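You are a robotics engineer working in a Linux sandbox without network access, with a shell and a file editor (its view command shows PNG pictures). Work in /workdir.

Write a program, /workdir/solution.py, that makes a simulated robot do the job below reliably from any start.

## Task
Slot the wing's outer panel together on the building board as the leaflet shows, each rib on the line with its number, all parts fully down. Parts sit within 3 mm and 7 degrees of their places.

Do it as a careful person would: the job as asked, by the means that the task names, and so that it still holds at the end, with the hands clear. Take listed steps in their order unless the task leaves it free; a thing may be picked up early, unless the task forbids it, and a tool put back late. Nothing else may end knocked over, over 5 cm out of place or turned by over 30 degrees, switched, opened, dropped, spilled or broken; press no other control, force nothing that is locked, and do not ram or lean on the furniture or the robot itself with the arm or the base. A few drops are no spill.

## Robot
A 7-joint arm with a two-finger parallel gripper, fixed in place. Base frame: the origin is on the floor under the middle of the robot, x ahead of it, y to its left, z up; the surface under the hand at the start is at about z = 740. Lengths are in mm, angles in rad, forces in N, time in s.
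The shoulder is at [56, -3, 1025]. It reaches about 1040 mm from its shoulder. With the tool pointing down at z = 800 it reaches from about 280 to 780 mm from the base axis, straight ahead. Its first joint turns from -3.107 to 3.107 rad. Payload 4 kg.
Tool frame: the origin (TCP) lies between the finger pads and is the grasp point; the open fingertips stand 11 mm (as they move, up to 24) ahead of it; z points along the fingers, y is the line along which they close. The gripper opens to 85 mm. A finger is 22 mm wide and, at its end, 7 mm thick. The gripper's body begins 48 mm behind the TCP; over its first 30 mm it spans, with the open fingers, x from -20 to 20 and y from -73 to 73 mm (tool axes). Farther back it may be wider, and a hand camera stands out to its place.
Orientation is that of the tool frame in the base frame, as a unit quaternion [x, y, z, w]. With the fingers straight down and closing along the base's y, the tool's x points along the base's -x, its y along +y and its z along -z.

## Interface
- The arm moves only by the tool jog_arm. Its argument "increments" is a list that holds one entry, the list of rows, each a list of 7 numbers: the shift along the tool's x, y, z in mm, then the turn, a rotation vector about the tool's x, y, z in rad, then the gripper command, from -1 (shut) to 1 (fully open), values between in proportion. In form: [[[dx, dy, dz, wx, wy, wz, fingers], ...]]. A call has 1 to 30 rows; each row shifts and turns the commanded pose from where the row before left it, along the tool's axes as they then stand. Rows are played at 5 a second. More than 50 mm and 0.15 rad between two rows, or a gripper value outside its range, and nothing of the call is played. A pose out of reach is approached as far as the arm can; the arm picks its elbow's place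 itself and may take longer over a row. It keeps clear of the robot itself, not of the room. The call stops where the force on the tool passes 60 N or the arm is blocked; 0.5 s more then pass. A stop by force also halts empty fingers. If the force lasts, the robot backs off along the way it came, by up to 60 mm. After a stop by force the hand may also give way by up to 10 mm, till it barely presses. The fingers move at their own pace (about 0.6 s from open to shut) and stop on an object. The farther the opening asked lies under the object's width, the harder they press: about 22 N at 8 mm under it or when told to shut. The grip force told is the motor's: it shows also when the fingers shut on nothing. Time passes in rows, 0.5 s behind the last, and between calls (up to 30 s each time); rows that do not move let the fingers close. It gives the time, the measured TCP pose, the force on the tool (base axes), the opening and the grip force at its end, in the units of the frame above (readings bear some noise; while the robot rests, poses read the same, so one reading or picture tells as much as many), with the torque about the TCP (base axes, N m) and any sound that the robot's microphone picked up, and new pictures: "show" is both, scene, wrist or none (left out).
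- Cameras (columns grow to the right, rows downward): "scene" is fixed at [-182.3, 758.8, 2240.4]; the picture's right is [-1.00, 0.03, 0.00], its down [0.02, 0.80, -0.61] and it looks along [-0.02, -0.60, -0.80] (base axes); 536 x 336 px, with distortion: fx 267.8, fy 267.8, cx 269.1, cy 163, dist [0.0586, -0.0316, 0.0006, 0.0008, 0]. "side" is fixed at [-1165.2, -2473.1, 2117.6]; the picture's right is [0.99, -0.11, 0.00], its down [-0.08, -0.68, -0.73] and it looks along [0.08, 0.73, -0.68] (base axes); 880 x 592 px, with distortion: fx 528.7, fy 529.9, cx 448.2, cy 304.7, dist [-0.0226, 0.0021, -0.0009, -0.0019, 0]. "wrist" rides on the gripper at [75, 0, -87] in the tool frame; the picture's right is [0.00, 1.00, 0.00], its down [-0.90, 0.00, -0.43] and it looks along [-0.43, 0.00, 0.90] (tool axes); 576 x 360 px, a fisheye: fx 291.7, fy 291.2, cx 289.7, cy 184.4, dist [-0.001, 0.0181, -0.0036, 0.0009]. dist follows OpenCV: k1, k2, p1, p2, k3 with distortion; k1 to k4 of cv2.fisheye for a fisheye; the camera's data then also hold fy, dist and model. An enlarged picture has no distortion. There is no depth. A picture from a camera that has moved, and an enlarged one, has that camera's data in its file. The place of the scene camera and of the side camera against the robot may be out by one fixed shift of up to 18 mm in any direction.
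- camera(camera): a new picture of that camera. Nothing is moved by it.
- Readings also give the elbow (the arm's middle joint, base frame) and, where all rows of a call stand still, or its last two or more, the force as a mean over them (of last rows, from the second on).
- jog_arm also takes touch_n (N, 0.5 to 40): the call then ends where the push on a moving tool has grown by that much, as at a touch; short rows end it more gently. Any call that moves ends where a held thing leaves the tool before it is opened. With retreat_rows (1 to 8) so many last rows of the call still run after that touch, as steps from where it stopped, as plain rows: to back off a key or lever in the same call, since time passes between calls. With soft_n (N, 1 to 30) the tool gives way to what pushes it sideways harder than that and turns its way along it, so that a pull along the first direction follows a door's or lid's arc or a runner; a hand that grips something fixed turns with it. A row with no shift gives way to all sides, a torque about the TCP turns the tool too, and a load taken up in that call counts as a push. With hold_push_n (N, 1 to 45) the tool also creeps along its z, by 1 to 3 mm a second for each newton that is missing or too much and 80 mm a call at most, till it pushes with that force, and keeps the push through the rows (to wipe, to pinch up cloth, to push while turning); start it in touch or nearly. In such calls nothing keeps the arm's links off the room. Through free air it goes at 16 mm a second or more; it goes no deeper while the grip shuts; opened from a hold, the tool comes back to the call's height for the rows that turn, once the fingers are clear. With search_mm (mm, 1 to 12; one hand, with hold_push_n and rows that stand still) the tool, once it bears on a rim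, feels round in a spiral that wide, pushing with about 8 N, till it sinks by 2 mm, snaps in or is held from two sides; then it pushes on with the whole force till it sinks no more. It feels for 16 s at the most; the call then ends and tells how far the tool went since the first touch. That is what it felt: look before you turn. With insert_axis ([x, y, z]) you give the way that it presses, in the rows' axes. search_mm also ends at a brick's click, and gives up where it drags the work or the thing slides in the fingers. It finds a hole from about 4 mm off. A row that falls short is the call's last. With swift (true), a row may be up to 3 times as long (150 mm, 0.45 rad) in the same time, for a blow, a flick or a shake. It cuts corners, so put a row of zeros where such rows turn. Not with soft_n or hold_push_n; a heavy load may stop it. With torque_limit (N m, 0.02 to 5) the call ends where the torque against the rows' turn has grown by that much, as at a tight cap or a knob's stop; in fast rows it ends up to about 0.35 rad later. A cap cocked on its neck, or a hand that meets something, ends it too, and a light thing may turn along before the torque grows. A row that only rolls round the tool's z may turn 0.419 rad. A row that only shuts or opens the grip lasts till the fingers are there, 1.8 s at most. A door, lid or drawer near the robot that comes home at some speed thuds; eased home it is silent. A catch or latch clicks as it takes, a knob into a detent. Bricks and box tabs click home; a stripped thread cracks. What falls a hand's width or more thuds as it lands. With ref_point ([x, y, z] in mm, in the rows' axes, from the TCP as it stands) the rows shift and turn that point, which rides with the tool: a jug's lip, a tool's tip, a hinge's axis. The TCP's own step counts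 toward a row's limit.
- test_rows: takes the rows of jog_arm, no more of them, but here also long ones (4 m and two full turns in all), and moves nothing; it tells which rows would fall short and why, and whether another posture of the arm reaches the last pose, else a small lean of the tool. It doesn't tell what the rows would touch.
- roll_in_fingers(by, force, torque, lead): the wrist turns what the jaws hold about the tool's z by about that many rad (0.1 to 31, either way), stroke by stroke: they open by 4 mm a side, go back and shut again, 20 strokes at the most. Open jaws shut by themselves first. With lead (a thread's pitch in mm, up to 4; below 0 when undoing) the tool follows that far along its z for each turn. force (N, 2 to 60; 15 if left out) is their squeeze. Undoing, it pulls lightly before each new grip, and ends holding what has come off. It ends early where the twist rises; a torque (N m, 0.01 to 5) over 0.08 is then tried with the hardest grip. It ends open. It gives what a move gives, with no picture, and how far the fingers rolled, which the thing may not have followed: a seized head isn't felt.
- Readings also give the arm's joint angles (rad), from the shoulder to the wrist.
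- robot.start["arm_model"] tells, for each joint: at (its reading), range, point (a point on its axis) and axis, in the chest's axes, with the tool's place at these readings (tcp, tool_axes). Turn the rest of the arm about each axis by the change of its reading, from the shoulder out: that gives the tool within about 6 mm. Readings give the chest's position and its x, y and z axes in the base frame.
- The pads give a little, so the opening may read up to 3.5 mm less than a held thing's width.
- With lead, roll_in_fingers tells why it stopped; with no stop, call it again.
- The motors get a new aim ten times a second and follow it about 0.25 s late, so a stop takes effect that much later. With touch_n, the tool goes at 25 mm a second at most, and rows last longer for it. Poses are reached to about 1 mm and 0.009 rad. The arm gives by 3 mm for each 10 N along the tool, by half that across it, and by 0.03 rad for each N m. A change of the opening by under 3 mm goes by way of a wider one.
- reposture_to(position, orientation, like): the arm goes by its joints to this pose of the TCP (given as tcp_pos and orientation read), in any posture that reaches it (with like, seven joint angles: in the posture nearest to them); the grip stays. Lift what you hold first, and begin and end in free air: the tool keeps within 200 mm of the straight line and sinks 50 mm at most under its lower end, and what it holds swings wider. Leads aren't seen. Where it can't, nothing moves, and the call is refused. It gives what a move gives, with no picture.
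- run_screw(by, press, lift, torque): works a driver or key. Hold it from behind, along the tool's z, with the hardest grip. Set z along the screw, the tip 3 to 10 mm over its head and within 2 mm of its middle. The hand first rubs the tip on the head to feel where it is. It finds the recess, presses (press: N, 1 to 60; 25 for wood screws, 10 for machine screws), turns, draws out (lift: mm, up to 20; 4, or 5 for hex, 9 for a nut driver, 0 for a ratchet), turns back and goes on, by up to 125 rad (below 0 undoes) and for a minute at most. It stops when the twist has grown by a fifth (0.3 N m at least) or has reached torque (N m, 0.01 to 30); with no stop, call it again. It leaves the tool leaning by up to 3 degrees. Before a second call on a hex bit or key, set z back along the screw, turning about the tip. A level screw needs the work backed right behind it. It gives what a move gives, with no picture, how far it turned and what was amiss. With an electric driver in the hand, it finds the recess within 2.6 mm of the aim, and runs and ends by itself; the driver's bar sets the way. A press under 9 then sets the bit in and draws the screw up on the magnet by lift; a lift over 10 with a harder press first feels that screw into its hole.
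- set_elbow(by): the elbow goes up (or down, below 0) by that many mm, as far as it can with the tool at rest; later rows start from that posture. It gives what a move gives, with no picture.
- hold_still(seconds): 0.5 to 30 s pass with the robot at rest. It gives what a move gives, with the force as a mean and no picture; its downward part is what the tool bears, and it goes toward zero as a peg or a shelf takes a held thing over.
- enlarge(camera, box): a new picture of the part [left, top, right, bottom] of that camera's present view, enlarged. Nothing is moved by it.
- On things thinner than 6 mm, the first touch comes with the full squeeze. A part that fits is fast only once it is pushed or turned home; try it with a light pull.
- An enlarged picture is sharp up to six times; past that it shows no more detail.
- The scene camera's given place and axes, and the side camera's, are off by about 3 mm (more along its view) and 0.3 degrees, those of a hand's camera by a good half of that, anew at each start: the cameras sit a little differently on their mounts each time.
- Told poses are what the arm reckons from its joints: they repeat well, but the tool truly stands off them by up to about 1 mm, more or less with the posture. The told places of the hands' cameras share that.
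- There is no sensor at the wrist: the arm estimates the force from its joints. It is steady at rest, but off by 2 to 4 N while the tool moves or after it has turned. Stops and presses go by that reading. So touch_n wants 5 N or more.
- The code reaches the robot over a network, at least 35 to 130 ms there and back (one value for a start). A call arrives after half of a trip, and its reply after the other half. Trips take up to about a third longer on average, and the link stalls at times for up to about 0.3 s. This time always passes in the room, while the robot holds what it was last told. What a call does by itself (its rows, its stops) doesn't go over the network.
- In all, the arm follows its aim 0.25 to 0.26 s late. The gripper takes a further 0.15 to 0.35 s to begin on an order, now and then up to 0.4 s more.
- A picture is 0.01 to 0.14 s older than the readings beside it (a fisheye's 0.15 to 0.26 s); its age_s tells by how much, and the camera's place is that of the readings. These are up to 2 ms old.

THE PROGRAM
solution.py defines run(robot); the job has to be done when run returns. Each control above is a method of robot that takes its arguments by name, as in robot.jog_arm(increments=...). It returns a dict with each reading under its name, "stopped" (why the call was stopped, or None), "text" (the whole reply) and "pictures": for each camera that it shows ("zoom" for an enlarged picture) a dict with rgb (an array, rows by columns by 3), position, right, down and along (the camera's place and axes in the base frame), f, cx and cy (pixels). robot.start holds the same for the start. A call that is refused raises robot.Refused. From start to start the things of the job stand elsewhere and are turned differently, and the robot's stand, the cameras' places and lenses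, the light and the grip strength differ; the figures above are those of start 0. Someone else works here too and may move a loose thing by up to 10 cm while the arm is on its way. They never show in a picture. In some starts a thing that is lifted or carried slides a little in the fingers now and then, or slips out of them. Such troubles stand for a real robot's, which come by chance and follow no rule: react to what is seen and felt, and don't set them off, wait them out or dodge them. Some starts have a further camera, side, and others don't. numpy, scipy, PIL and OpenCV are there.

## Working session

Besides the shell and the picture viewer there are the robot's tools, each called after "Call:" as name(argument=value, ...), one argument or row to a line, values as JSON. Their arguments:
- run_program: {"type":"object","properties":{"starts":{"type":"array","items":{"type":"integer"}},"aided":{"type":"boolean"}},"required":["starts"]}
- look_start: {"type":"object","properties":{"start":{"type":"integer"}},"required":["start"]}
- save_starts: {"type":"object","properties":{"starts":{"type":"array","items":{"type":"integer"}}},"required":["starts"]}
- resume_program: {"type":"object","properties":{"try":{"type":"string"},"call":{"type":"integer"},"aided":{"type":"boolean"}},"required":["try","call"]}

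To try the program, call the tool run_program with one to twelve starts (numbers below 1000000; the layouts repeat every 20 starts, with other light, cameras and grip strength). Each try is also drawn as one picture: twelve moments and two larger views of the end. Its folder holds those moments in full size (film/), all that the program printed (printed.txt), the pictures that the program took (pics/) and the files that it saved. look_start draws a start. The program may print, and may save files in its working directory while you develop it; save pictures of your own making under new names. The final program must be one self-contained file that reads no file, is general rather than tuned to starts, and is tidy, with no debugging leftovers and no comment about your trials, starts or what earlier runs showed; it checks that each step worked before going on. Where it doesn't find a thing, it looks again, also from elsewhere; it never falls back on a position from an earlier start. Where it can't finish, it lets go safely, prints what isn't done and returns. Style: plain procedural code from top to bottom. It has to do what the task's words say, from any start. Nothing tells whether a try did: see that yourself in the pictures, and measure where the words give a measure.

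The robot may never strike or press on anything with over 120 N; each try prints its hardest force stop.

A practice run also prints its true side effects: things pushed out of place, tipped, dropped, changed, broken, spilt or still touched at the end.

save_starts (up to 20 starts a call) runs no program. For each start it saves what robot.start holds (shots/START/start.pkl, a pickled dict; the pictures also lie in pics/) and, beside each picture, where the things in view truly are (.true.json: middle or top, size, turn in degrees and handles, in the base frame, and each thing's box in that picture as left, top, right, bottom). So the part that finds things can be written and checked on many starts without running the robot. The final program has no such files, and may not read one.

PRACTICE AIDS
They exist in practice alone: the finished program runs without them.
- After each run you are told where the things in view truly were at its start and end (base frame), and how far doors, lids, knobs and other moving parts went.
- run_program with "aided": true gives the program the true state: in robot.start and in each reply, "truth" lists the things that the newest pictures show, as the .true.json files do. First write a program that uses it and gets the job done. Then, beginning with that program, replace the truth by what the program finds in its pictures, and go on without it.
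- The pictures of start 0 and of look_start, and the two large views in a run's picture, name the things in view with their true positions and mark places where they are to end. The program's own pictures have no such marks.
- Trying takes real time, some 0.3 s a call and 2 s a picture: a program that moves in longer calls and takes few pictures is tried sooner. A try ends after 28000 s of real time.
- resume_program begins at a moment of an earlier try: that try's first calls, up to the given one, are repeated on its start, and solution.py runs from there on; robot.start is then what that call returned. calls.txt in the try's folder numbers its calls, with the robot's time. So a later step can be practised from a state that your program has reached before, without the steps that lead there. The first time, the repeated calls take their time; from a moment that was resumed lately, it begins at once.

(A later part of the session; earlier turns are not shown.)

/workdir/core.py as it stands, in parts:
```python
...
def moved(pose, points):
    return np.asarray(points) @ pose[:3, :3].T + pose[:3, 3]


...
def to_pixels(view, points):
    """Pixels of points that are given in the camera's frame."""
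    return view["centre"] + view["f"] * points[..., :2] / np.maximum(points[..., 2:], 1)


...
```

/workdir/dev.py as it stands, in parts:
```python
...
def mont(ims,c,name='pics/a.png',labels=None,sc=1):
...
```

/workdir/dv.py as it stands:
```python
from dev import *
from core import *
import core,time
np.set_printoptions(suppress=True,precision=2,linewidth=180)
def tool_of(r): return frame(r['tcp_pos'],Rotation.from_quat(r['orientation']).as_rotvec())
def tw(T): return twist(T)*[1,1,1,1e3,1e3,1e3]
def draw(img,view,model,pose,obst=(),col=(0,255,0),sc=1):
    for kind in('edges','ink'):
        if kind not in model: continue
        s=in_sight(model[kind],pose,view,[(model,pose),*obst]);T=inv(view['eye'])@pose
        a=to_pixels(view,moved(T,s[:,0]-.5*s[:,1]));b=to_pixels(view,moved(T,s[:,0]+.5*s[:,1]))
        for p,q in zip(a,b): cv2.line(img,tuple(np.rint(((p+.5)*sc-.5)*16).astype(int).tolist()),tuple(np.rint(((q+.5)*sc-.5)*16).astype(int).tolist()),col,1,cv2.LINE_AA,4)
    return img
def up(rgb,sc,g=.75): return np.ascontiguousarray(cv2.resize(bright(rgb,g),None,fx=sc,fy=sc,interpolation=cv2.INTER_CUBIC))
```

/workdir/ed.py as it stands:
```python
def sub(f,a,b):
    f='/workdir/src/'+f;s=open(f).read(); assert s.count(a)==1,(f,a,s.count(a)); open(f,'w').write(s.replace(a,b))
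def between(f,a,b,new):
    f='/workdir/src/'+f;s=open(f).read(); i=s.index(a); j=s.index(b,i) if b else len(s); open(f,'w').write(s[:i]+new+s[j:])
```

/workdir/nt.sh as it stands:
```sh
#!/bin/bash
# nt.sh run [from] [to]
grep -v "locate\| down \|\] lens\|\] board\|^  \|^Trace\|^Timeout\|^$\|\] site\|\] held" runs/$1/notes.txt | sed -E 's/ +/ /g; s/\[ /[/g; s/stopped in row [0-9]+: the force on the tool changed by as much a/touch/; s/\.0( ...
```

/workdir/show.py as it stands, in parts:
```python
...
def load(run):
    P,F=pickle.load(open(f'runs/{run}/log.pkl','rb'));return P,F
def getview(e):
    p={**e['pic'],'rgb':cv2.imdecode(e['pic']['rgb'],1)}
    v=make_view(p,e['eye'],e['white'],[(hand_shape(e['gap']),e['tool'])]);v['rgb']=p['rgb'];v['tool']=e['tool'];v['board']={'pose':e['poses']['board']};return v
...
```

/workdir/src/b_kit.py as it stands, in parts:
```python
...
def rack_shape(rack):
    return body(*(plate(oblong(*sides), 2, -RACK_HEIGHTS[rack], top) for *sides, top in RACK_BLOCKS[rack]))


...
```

```bash
cd /workdir && cat show.py sb.py o4.py; ./nt.sh 028_start120 14 30
```

```text
from dv import *
import sys
K={p['name']:p for p in sum(kit(),[])};K['board']={'model':building_board(),'paint':RED}
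def load(run):
    P,F=pickle.load(open(f'runs/{run}/log.pkl','rb'));return P,F
def getview(e):
    p={**e['pic'],'rgb':cv2.imdecode(e['pic']['rgb'],1)}
    v=make_view(p,e['eye'],e['white'],[(hand_shape(e['gap']),e['tool'])]);v['rgb']=p['rgb'];v['tool']=e['tool'];v['board']={'pose':e['poses']['board']};return v
if __name__=='__main__':
    # show.py cols scale overlay run:n,n,n run:n ...
    c=int(sys.argv[1]);sc=float(sys.argv[2]);ov=int(sys.argv[3]);ims=[];lab=[]
    import glob
    for a in sys.argv[4:]:
        run,ns=a.split(':');P,F=load(run)
        for n in [m for x in ns.split(',') for m in (range(int(x.split('-')[0]),int(x.split('-')[-1])+1))]:
            if n>=len(P): continue
            v=getview(P[n]);im=up(v['rgb'],sc,.85)
            for m,name,p0,p1,q in F:
                if m==n and name and ov: draw(im,v,K[name]['model'],p1,sc=sc,col=(0,255,0) if name!='board' else (255,0,255))
            ims.append(im);lab.append(f'{run[9:]}:{n}')
    mont(ims,c,labels=lab)
# sb.py cols scale run:n.. : best fit (green) and the known lookalikes (red)
from show import *
c=int(sys.argv[1]);sc=float(sys.argv[2]);ims=[];lab=[]
for a in sys.argv[3:]:
    run,ns=a.split(':');P,F=load(run)
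    for n in [m for x in ns.split(',') for m in (range(int(x.split('-')[0]),int(x.split('-')[-1])+1))]:
        v=getview(P[n]);im=up(v['rgb'],sc,.85);fs=[f for f in F if f[0]==n and f[1] and f[1]!='board']
        if fs:
            f=max(fs,key=lambda f:f[4]);draw(im,v,K[f[1]]['model'],f[3],sc=sc)
        ims.append(im);lab.append(f'{run[9:]}:{n} '+(f'{f[1]} {f[4]:.2f}' if fs else ''))
mont(ims,c,labels=lab)
from show import *
from multiprocessing import Pool
import io,contextlib
def mkcell(e,P=None):
    c={'parts':sum(kit(),[]),'board':{'model':building_board(),'paint':RED,'home':np.eye(4)},'reading':{'time':0}}
    for t in things(c): t['pose'],t['rack']=e['state'][t.get('name','board')]
    if 'racks' in e:
        c['racks']=e['racks']
        for p in c['parts']: p.update(e['more'][p['name']])
    elif P:
        S=[q for q in P if all(p is not None for p,_ in q['state'].values())][0]['state']
        c['racks']={'strips':S['main spar'][0],'brace':S['brace'][0],'tray':S['servo tray'][0],'servo':S['servo'][0],'ribs':np.mean([S[f'rib {k}'][0] for k in range(1,11)],0)}
        for q in P:
            r=[k for k,(p,r) in q['state'].items() if r=='ribs' and p is not None]
            if r: ch=q['state'][r[-1]][0]@inv(S[r[-1]][0])
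            if q is e: break
        c['racks']['ribs']=ch@c['racks']['ribs']
        for p in c['parts']: p['stand']=(ch if p['store']=='ribs' else np.eye(4))@S[p['name']][0]
    return c
def one(a):
    run,n,name,*g=a.split(':');n=int(n);P,F=load(run);c=mkcell(P[n],P);part=[p for p in c['parts'] if p['name']==name][0]
    it=iter([getview(P[k]) for k in (n-2,n-1,n)]);core.inspect=lambda *a:next(it)
    fs=[f for f in F if f[0]==n];guess=max(fs,key=lambda f:f[4])[2] if fs else part['pose']
    if g: guess=pose_at(part['model'],np.array(eval(g[0]))/(1,1,1,57.3,57.3,57.3))
    o=io.StringIO()
    with contextlib.redirect_stdout(o): ok=study(c,part,guess)
    s=a+' '+' '.join(o.getvalue().split('studied')[1].split())
    if ok:
        t1=time.time();W=sorted(free_pinches(c,part),key=lambda w:w[0])
        for w in W[:1]: s+=f'\n     c{w[0]:.1f} {twist(w[1])[:4].round(1)} w{w[2]:.1f} o{w[3]:.1f} {w[4].__name__} {len(W)} {time.time()-t1:.1f}s'
    return s
if __name__=='__main__':
    with Pool(2) as p: print('\n'.join(p.map(one,sys.argv[1:],1)))
[15] see main spar [-0.5 -0.2 0. -0.8 -0.4 0.3] 0.66 0.73 88.5
[15] grasp [-0.2 -0.3 -0.2] place [0. 0. 3. 0.] 10
[15] DROP
[15] TROUBLE main spar lost 100.2 [300.5, 110.9, 810.1] 0.0
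[15] TRUTH [('main spar', [301, 112, 761], -90, 0)]
[17] check main spar [-0.9 0. 0.2 -2.6 -0.5 0.8] 0.73 0.75 110.2
[17] SHORT [30.9 -52.3 -69.5 -441.1 158.1 1228.6]
[19] check main spar [0.1 0.2 -0.3 2.8 0.9 -0.1] 0.72 0.77 129.1
[19] SHORT [83.8 -55.5 -73.1 -486.4 159. 1310.7]
[21] check main spar [-0.2 0. -0.2 -1.1 -2.3 0.2] 0.71 0.78 143.8
[21] no free pinch
[21] slide [0. 0. -9.] [0. 0. 9.] 39.76 96.98
[21] SHORT [-17.2 -51.9 -66.6 -426.8 164.9 1205.7]
[23] check main spar [-0. -0.1 0.7 -5.8 1. -0.6] 0.73 0.73 160.2
[23] no free pinch
[23] slide [0. 0. -9.] [0. 0. 9.] 41.03 96.93
[23] grasp [-0.5 0.2 0. ] put_back [-100. 0. 3. 0.] 10.14
[23] put back 0.18
[25] check main spar [0.5 0.3 0.2 -2.2 -0.9 -0.2] 0.74 0.78 194.7
[25] SHORT [32.1 -52.2 -68.9 -439.3 160.2 1234.1]
[27] check main spar [0.2 -0.1 -0.1 -1.5 -0.2 -0. ] 0.72 0.77 213.2
[27] SHORT [83.3 -54.8 -72.5 -485.5 157.4 1312.3]
[29] check main spar [-0. -0. -0.3 1.4 -0.3 0.1] 0.72 0.77 227.4
[29] no free pinch
[29] slide [0. 0. -9.] [0. 0. 9.] 39.77 96.97
[29] SHORT [-18.8 -47.5 -63.6 -393.3 154.3 1132.6]
```

```bash
cd /workdir && cat rd.py; python3 rd.py 028_start120 104 124 0.15 | cut -c1-330; OMP_NUM_THREADS=1 python3 sb.py 4 0.8 028_start121:118,120,121,122 028_start123:483,484,485,492
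```

```text
from dv import *
import sys
R=pickle.load(open(f'runs/{sys.argv[1]}/read.pkl','rb'));a,b=map(float,sys.argv[2:4]);last=None
for t,T,q,g,f,x in R:
    if a<t<b and (last is None or abs(np.subtract(q,last)).max()>float(sys.argv[4]) or x): print(t,to_polar(T)[[0,1,2,3,5]].round(2).tolist(),np.round(q,2).tolist(),g,x[:200]);last=q
107.2 [256.73, 0.45, -113.3, -0.44, 0.1] [0.88, 0.02, 0.39, 2.36, 0.07, 0.68, -0.54] 0.0 
110.2 [230.94, 0.68, -131.7, -0.5, 0.42] [1.47, 0.16, 0.12, 2.49, 0.73, 0.77, -1.84] 0.0 
116.6 [236.76, 0.65, -141.0, -0.28, 0.36] [0.13, 0.56, -1.51, 2.53, 1.1, 1.17, -2.13] 10.1 
119.0 [480.26, 0.65, -64.8, 0.0, -0.0] [-0.03, 1.03, -1.58, 1.48, 1.03, 1.62, -0.82] 10.1 
123.8 [480.34, 0.65, -64.6, 0.0, -0.0] [0.64, 0.48, -0.02, 1.51, 0.01, 1.15, -0.01] 10.1 
```

View /workdir/pics/a.png

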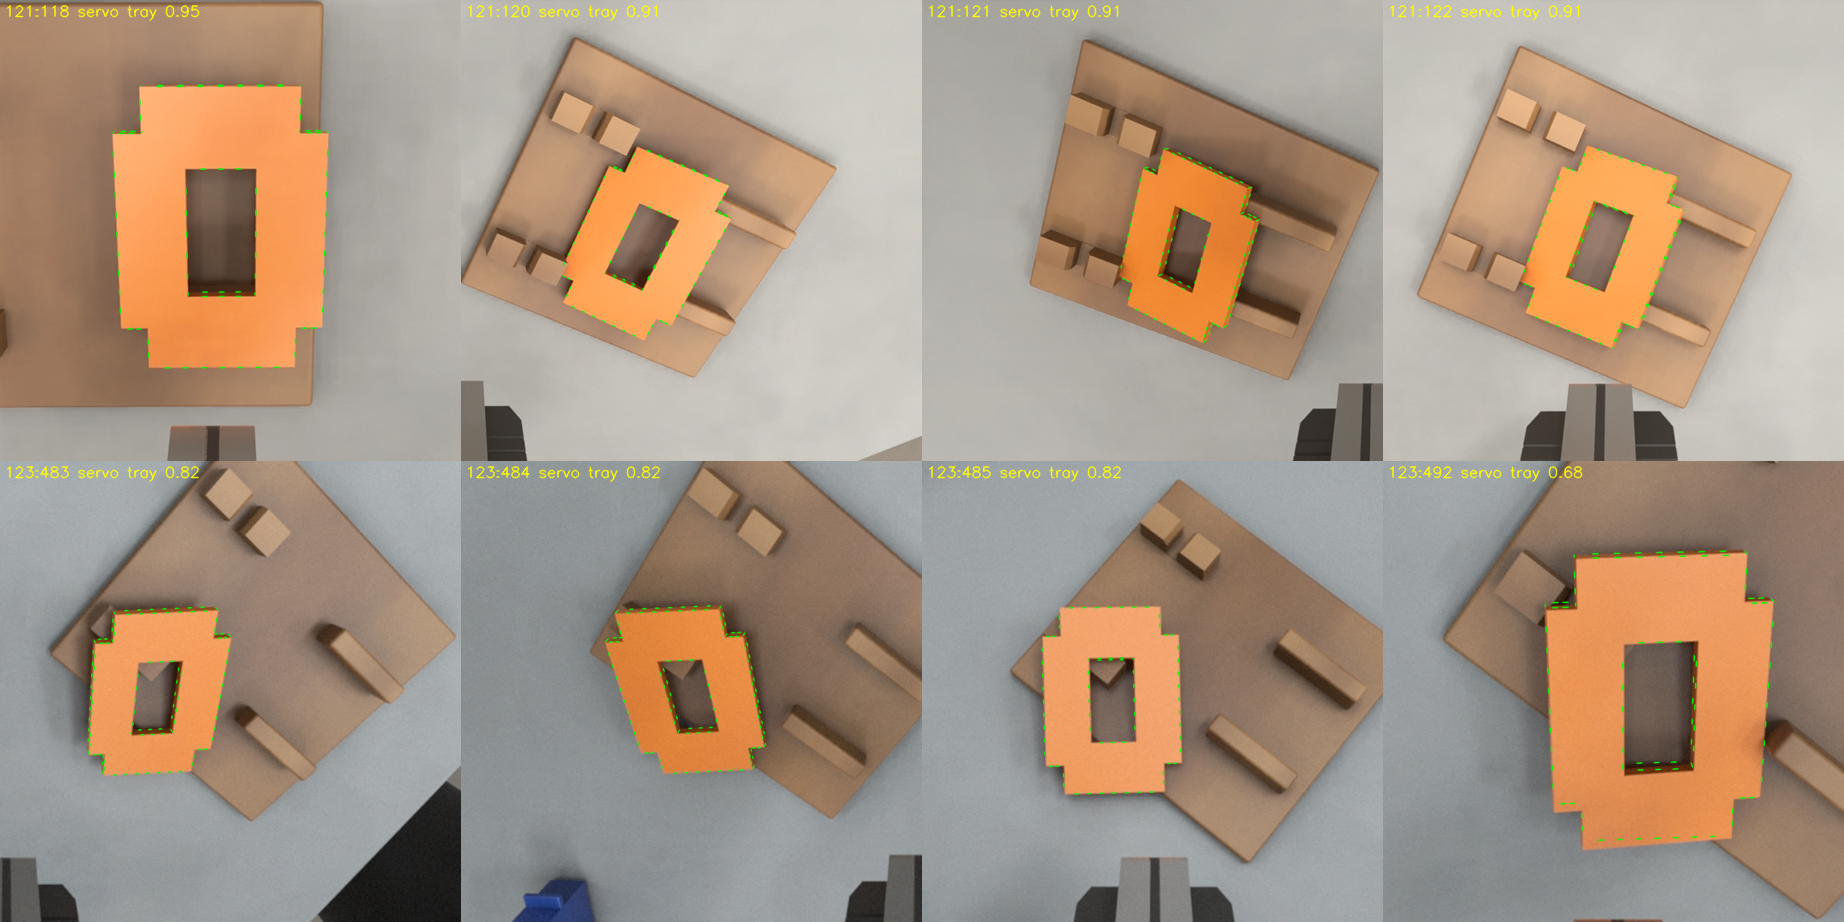

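```bash
cd /workdir && OMP_NUM_THREADS=1 python3 show.py 3 1.1 0 028_start122:31,32 028_start123:19,20,29,30 028_start123:375,377,384;./nt.sh 028_start123 15 34 200;  ./nt.sh 028_start123 373 406 200
```

```text
[15] see main spar [-0.1 0.9 0.3 -2.6 0.2 -1. ] 0.58 0.69 91.7
[15] grasp [-0.2 -0. -0.2] place [0. 0. 3. 0.] 10
[15] DROP
[15] SHORT [23.5 -101.6 -18. 0.4 3. -20.9]
[15] TROUBLE main spar lost 104.8 [135.2, 527, 845] 0.0
[15] TRUTH [('main spar', [96, 498, 762], -43, 71)]
[17] check main spar [0.1 0.5 1.9 -3.5 -4.5 20.5] 0.31 0.36 119.6
[20] study main spar [8.5 53.1 48. 97.7 64.5]
[20] studied [96.5 497. 762.2 -42.6 -0.2 -69.5] 0.68 128.2
[20] grasp [-0.4 0.3 0.2] stand_up [0. -1. 9.5 1.1] 23.67
[20] missed 8.1
[22] check main spar [-0.1 -0.8 -4.2 6.6 2.3 0.5] 0.81 0.69 162.3
[25] study main spar [78.3 73.7 66.7 86.2 89.2]
[25] studied [93.6 493.8 761.9 -42.7 -0.2 -72.8] 0.67 170.8
[25] grasp [-0.3 0.6 -0.4] lay_out [60. -0.6 9.3 1.1] 23.95
[25] missed 8.1
[27] check main spar [-0.3 -0.7 -3. 6.6 16.1 -5. ] 0.48 0.78 207.6
[30] study main spar [48.7 65.6 80.3 59.2 82.2]
[30] studied [85. 482.4 756.1 -43.7 -0.2 10.8] 0.61 215.9
[30] no free pinch
[30] slide [0. 0. -9.2] [0. 0. 9.2] 0.75 8.35
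[31] see rear spar [-3.9 7. -0.1 1.2 0. -18.1] 0.45 0.31 237.3
[31] TROUBLE rear spar not there 237.3 [83.9, 479, 907.3] 0.0
[31] TRUTH [('main spar', [91, 493, 761], -44, 72), ('rear spar', [85, 484, 758], -44, 18)]
[34] see rear spar [-1.4 -2.8 -0.1 2.3 -1.5 -0. ] 0.53 0.66 248.7
[34] no free pinch
[373] see rib 10 [-0.8 -1.5 0.6 -3.5 0.2 1.7] 0.69 0.84 2758.4
[373] grasp [0.3 0.3 0.1] place [25. 0. 8. 0.] 9.1
[373] DROP
[373] SHORT [-0.2 -0.1 -12.5 -2.3 2.9 4.1]
[373] TROUBLE rib 10 lost 2769.6 [339.8, 455.3, 844.4] 0.0
[373] TRUTH [('main spar', [118, 530, 761], -47, 106), ('leading edge', [83, 491, 757], -45, 77), ('wing rib', [385, 438, 753], 36, 90), ('wing rib', [522, 317, 766], -53, 4)]
[374] check rib 10 [0.8 0. -0.6 -0.2 -1.1 -0.1] 0.09 0.04 2773.6
[377] study rib 10 [7.2 40. 44. 101.8 30.4 30.8 43.6 29.7 31. ]
[377] studied [384. 436.4 752.9 40.1 5.1 -89. ] 0.8 2780.1
[377] grasp [-0.1 -0.1 0.1] stand_up [25. -0.5 14.4 1.9] 34.68
[377] missed 19.5
[378] check rib 10 [1.2 -0.7 1.9 -20.2 -36.1 1.3] 1.03 0.72 2803.8
[381] study rib 10 [68.1 38.5 46.5 102.3 44.9 31.4 43.9 29.3 32.7]
[381] studied [382.5 438.8 753. 42.1 5.1 -90.3] 0.74 2810.4
[381] grasp [-0. 0.1 -0.5] lay_out [-25. 1.6 12.3 1.6] 30.67
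[381] missed 14.9
[382] check rib 10 [-6.9 1.1 -3.8 14.3 63.3 -1.3] 0.29 0.22 2829.9
[385] study rib 10 [20.7 33.9 42.5 97.4 42.1 30. 44. 32.2 32.7]
[385] studied [387. 427.6 753.7 28.3 5.4 -91.7] 0.68 2836.7
[385] no free pinch
[385] slide [0. 0. -2.5] [0. 0. 2.5] 7.65 142.14
[386] see rear spar [-0.2 -0.6 0. -0.7 -0.2 0.4] 0.72 0.63 2867.4
[387] check rib 10 [-0.5 0.3 0.1 -1.7 -10.4 -1.4] 1.01 0.76 2871.0
[387] grasp [-0.2 0.1 0.3] stand_up [25. 1.9 14.6 1.6] 35.08
[388] flipped 2.8 [0.408, 0.539, -0.869, 1.241, -1.408, 1.262, 0.106]
[388] put back -0.46
[389] check rib 10 [4.6 -0.2 -2.6 -3.6 -7.7 16.3] 0.64 0.72 2909.4
[392] study rib 10 [20.4 74.3 23.9 25.6 49.6 42.5 21.2 22.2 38.4]
[392] studied [404.9 446.3 754.5 35.8 0. 0.1] 0.76 2916.1
[392] grasp [0.2 0.4 -0.6] place [25. -0. 8. -0.] 9.08
[393] seated rib 10 -0.41
[394] check rib 10 [-0.5 0.3 -0.4 -2.5 -0.6 -2.4] 0.7 0.87 2947.0
[395] check rib 5 [1.9 0. -1. 0.5 -2.5 0.2] 0.11 0.12 2950.1
[398] study rib 5 [7.3 38.1 101.8 42.2 39.1 35.8 34. 44.9 34.5]
[398] studied [540.7 289.5 754.1 37. -4.7 89.2] 0.79 2956.8
[398] grasp [0.4 -0.4 0.8] stand_up [30. -1.7 14.5 -1.6] 35.03
[399] flipped 2.8 [0.749, 0.415, 0.342, 1.269, 1.665, 1.478, -0.115]
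[399] put back 3.16
[400] check rib 5 [-2. -2.9 4.1 11.4 8.1 -0.2] 0.54 0.69 3025.3
[403] study rib 5 [39.9 71. 25.2 25.6 46.2 45.5 23.5 22.7 41.8]
[403] studied [552.2 240.9 768.7 35.2 -0. -0.1] 0.85 3032.0
[403] grasp [-0.1 0.5 0.3] place [25. 0. 8. 0.] 9.06
[404] seated rib 5 -0.73
[405] check rib 5 [-0. -0.4 0. -4.1 -5.6 -0.4] 0.61 0.82 3067.9
[406] see brace [-0.8 0.3 0.3 -0.5 -0. 0.7] 0.9 0.91 3073.4
[406] grasp [-0.7 0.1 0.7] place [-20. 0. 7. 0.] 9.01
[406] DROP
[406] SHORT [-277.1 -14.5 -13.9 -5.4 0.2 77.6]
[406] TROUBLE brace lost 3085.3 [306.3, 498.3, 844.3] 0.0
[406] TRUTH [('main spar', [118, 530, 761], -47, 106), ('leading edge', [83, 491, 757], -45, 77), ('wing rib', [341, 492, 756], -62, 90)]
```

View /workdir/pics/a.png

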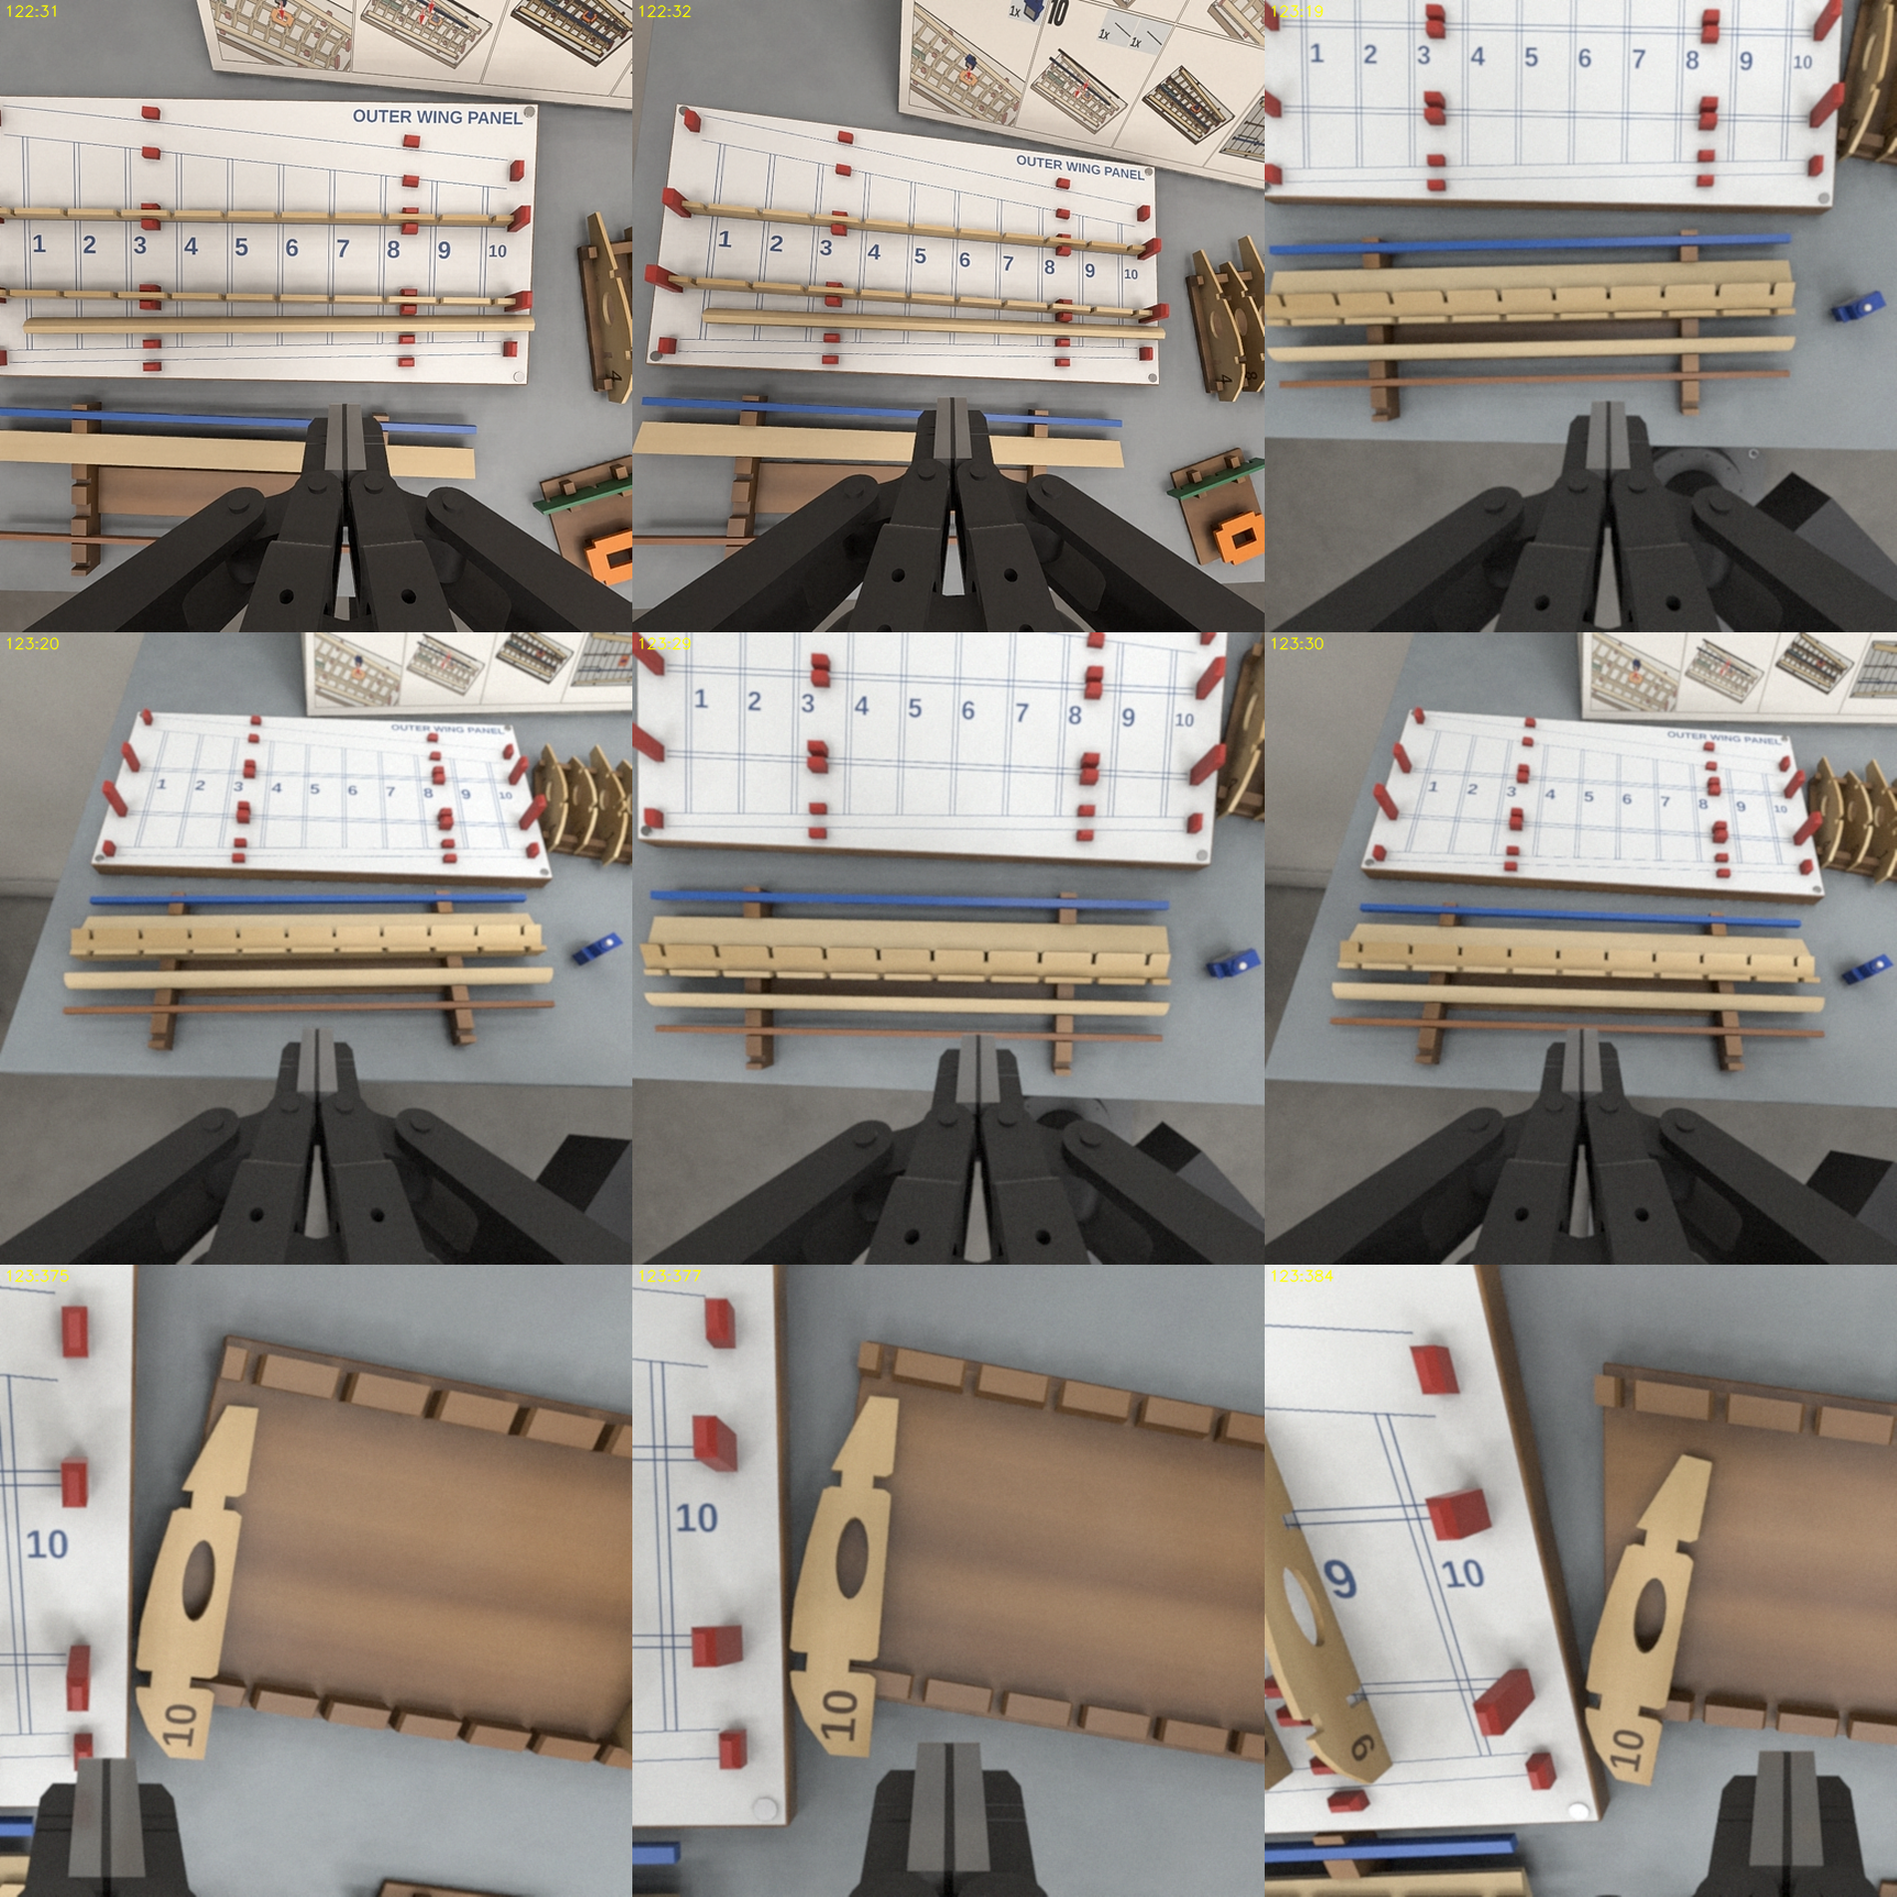

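```bash
cd /workdir && cat > e2.py <<'E'
from ed import *
between('b_kit.py','               "brace": [(-40','SPINE =','''               "brace": [(-45, 45, -30, 30, 0), (-31, -21, -12, 12, 8), (21, 31, -12, 12, 8)],
               "tray": [(-45, 45, -30, 30, -10), (-21, -15, -15, 15, 0), (15, 21, -15, 15, 0)]}
''')
E
python3 e2.py; ./build.sh; cat > rk.py <<'E'
from show import *
ims=[]
for a in sys.argv[1:]:
    run,n,*rs=a.split(':');P,F=load(run);e=P[int(n)];v=getview(e);im=up(v['rgb'],1,.85)
    for r in rs:
        m=rack_shape(r)
        for s in m['solids']:
            c=to_pixels(v,moved(inv(v['eye'])@e['racks'][r],s['corners'])).round().astype(np.int32)
            cv2.polylines(im,[c[1::2]],True,(0,255,0),1)
    ims.append(im)
mont(ims,3)
E
OMP_NUM_THREADS=1 python3 rk.py 028_start121:121:tray:brace 028_start121:122:tray:brace 028_start121:55:strips 028_start121:53:strips 028_start123:377:ribs 028_start123:375:ribs
```

```text
Traceback (most recent call last):
  File "/workdir/rk.py", line 9, in <module>
    cv2.polylines(im,[c[1::2]],True,(0,255,0),1)
    ~~~~~~~~~~~~~^^^^^^^^^^^^^^^^^^^^^^^^^^^^^^^
cv2.error: OpenCV(4.12.0) /io/opencv/modules/imgproc/src/drawing.cpp:2458: error: (-215:Assertion failed) p.checkVector(2, CV_32S) >= 0 in function 'polylines'
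```

View /workdir/pics/a.png

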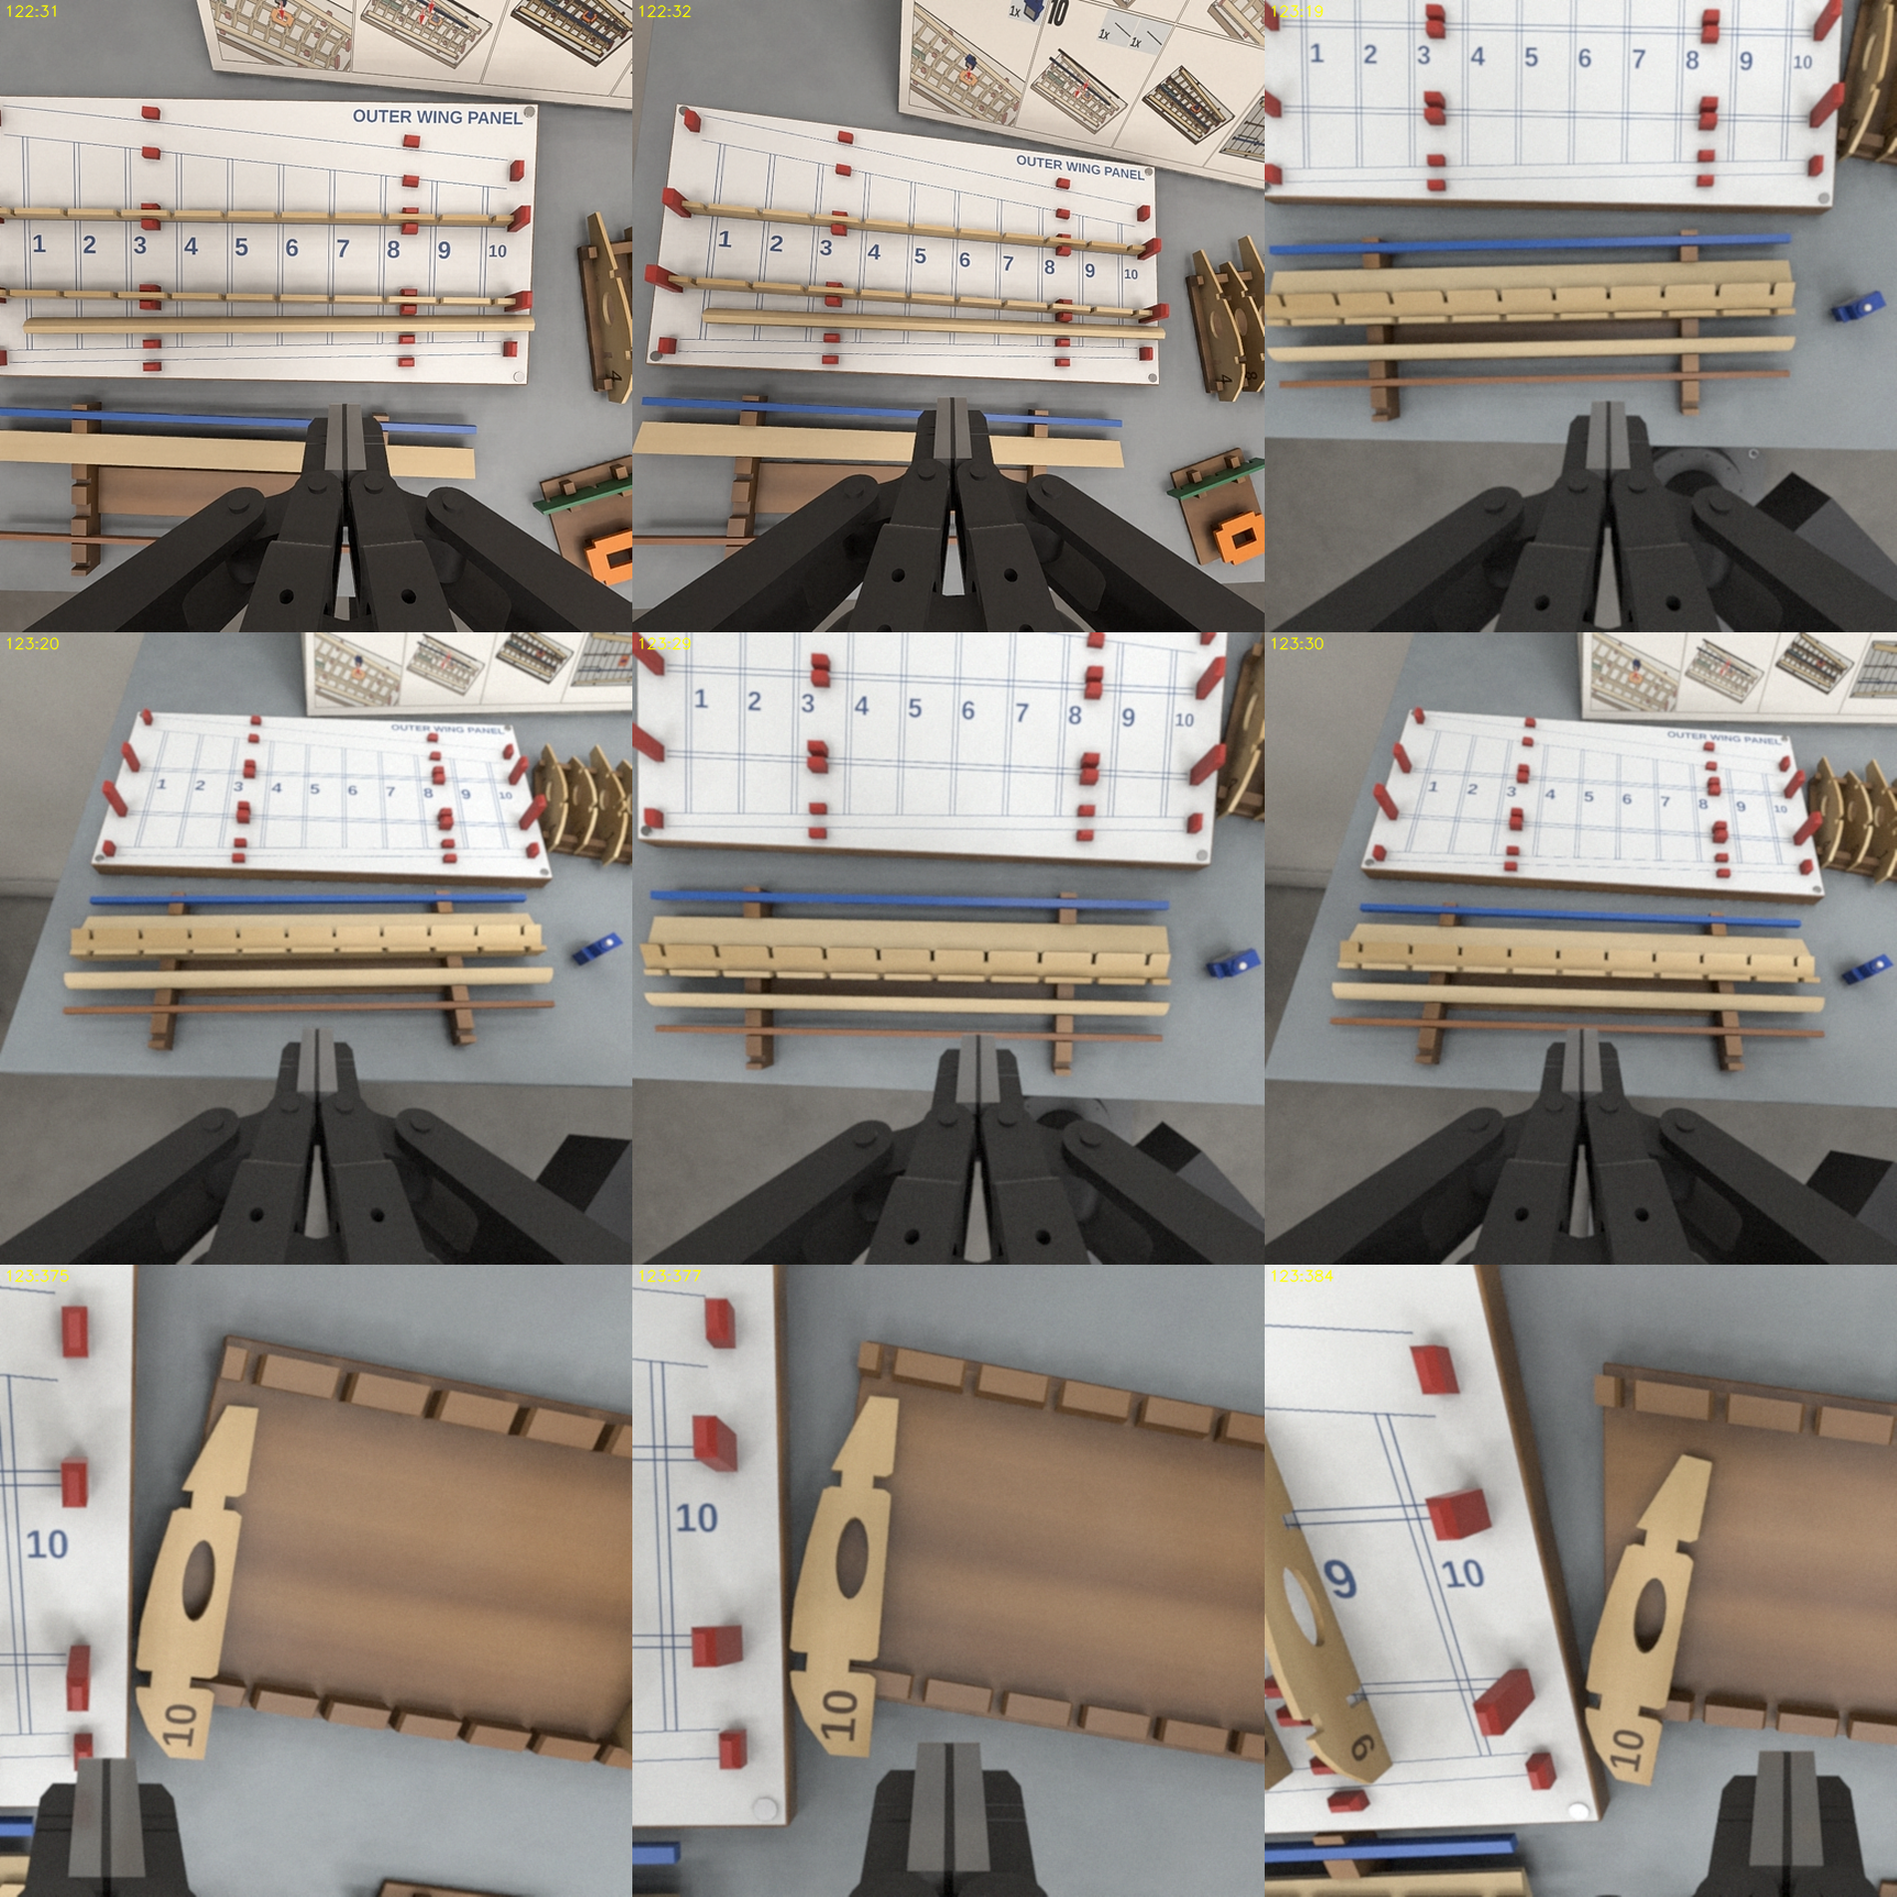

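```bash
cd /workdir && sed -i 's/c\[1::2\]\]/c[1::2].copy()]/; s/mont(ims,3)/mont(ims,2)/' rk.py && OMP_NUM_THREADS=1 python3 rk.py 028_start121:121:tray:brace 028_start121:122:tray:brace 028_start121:55:strips 028_start123:377:ribs
```

```text
(no output)
```

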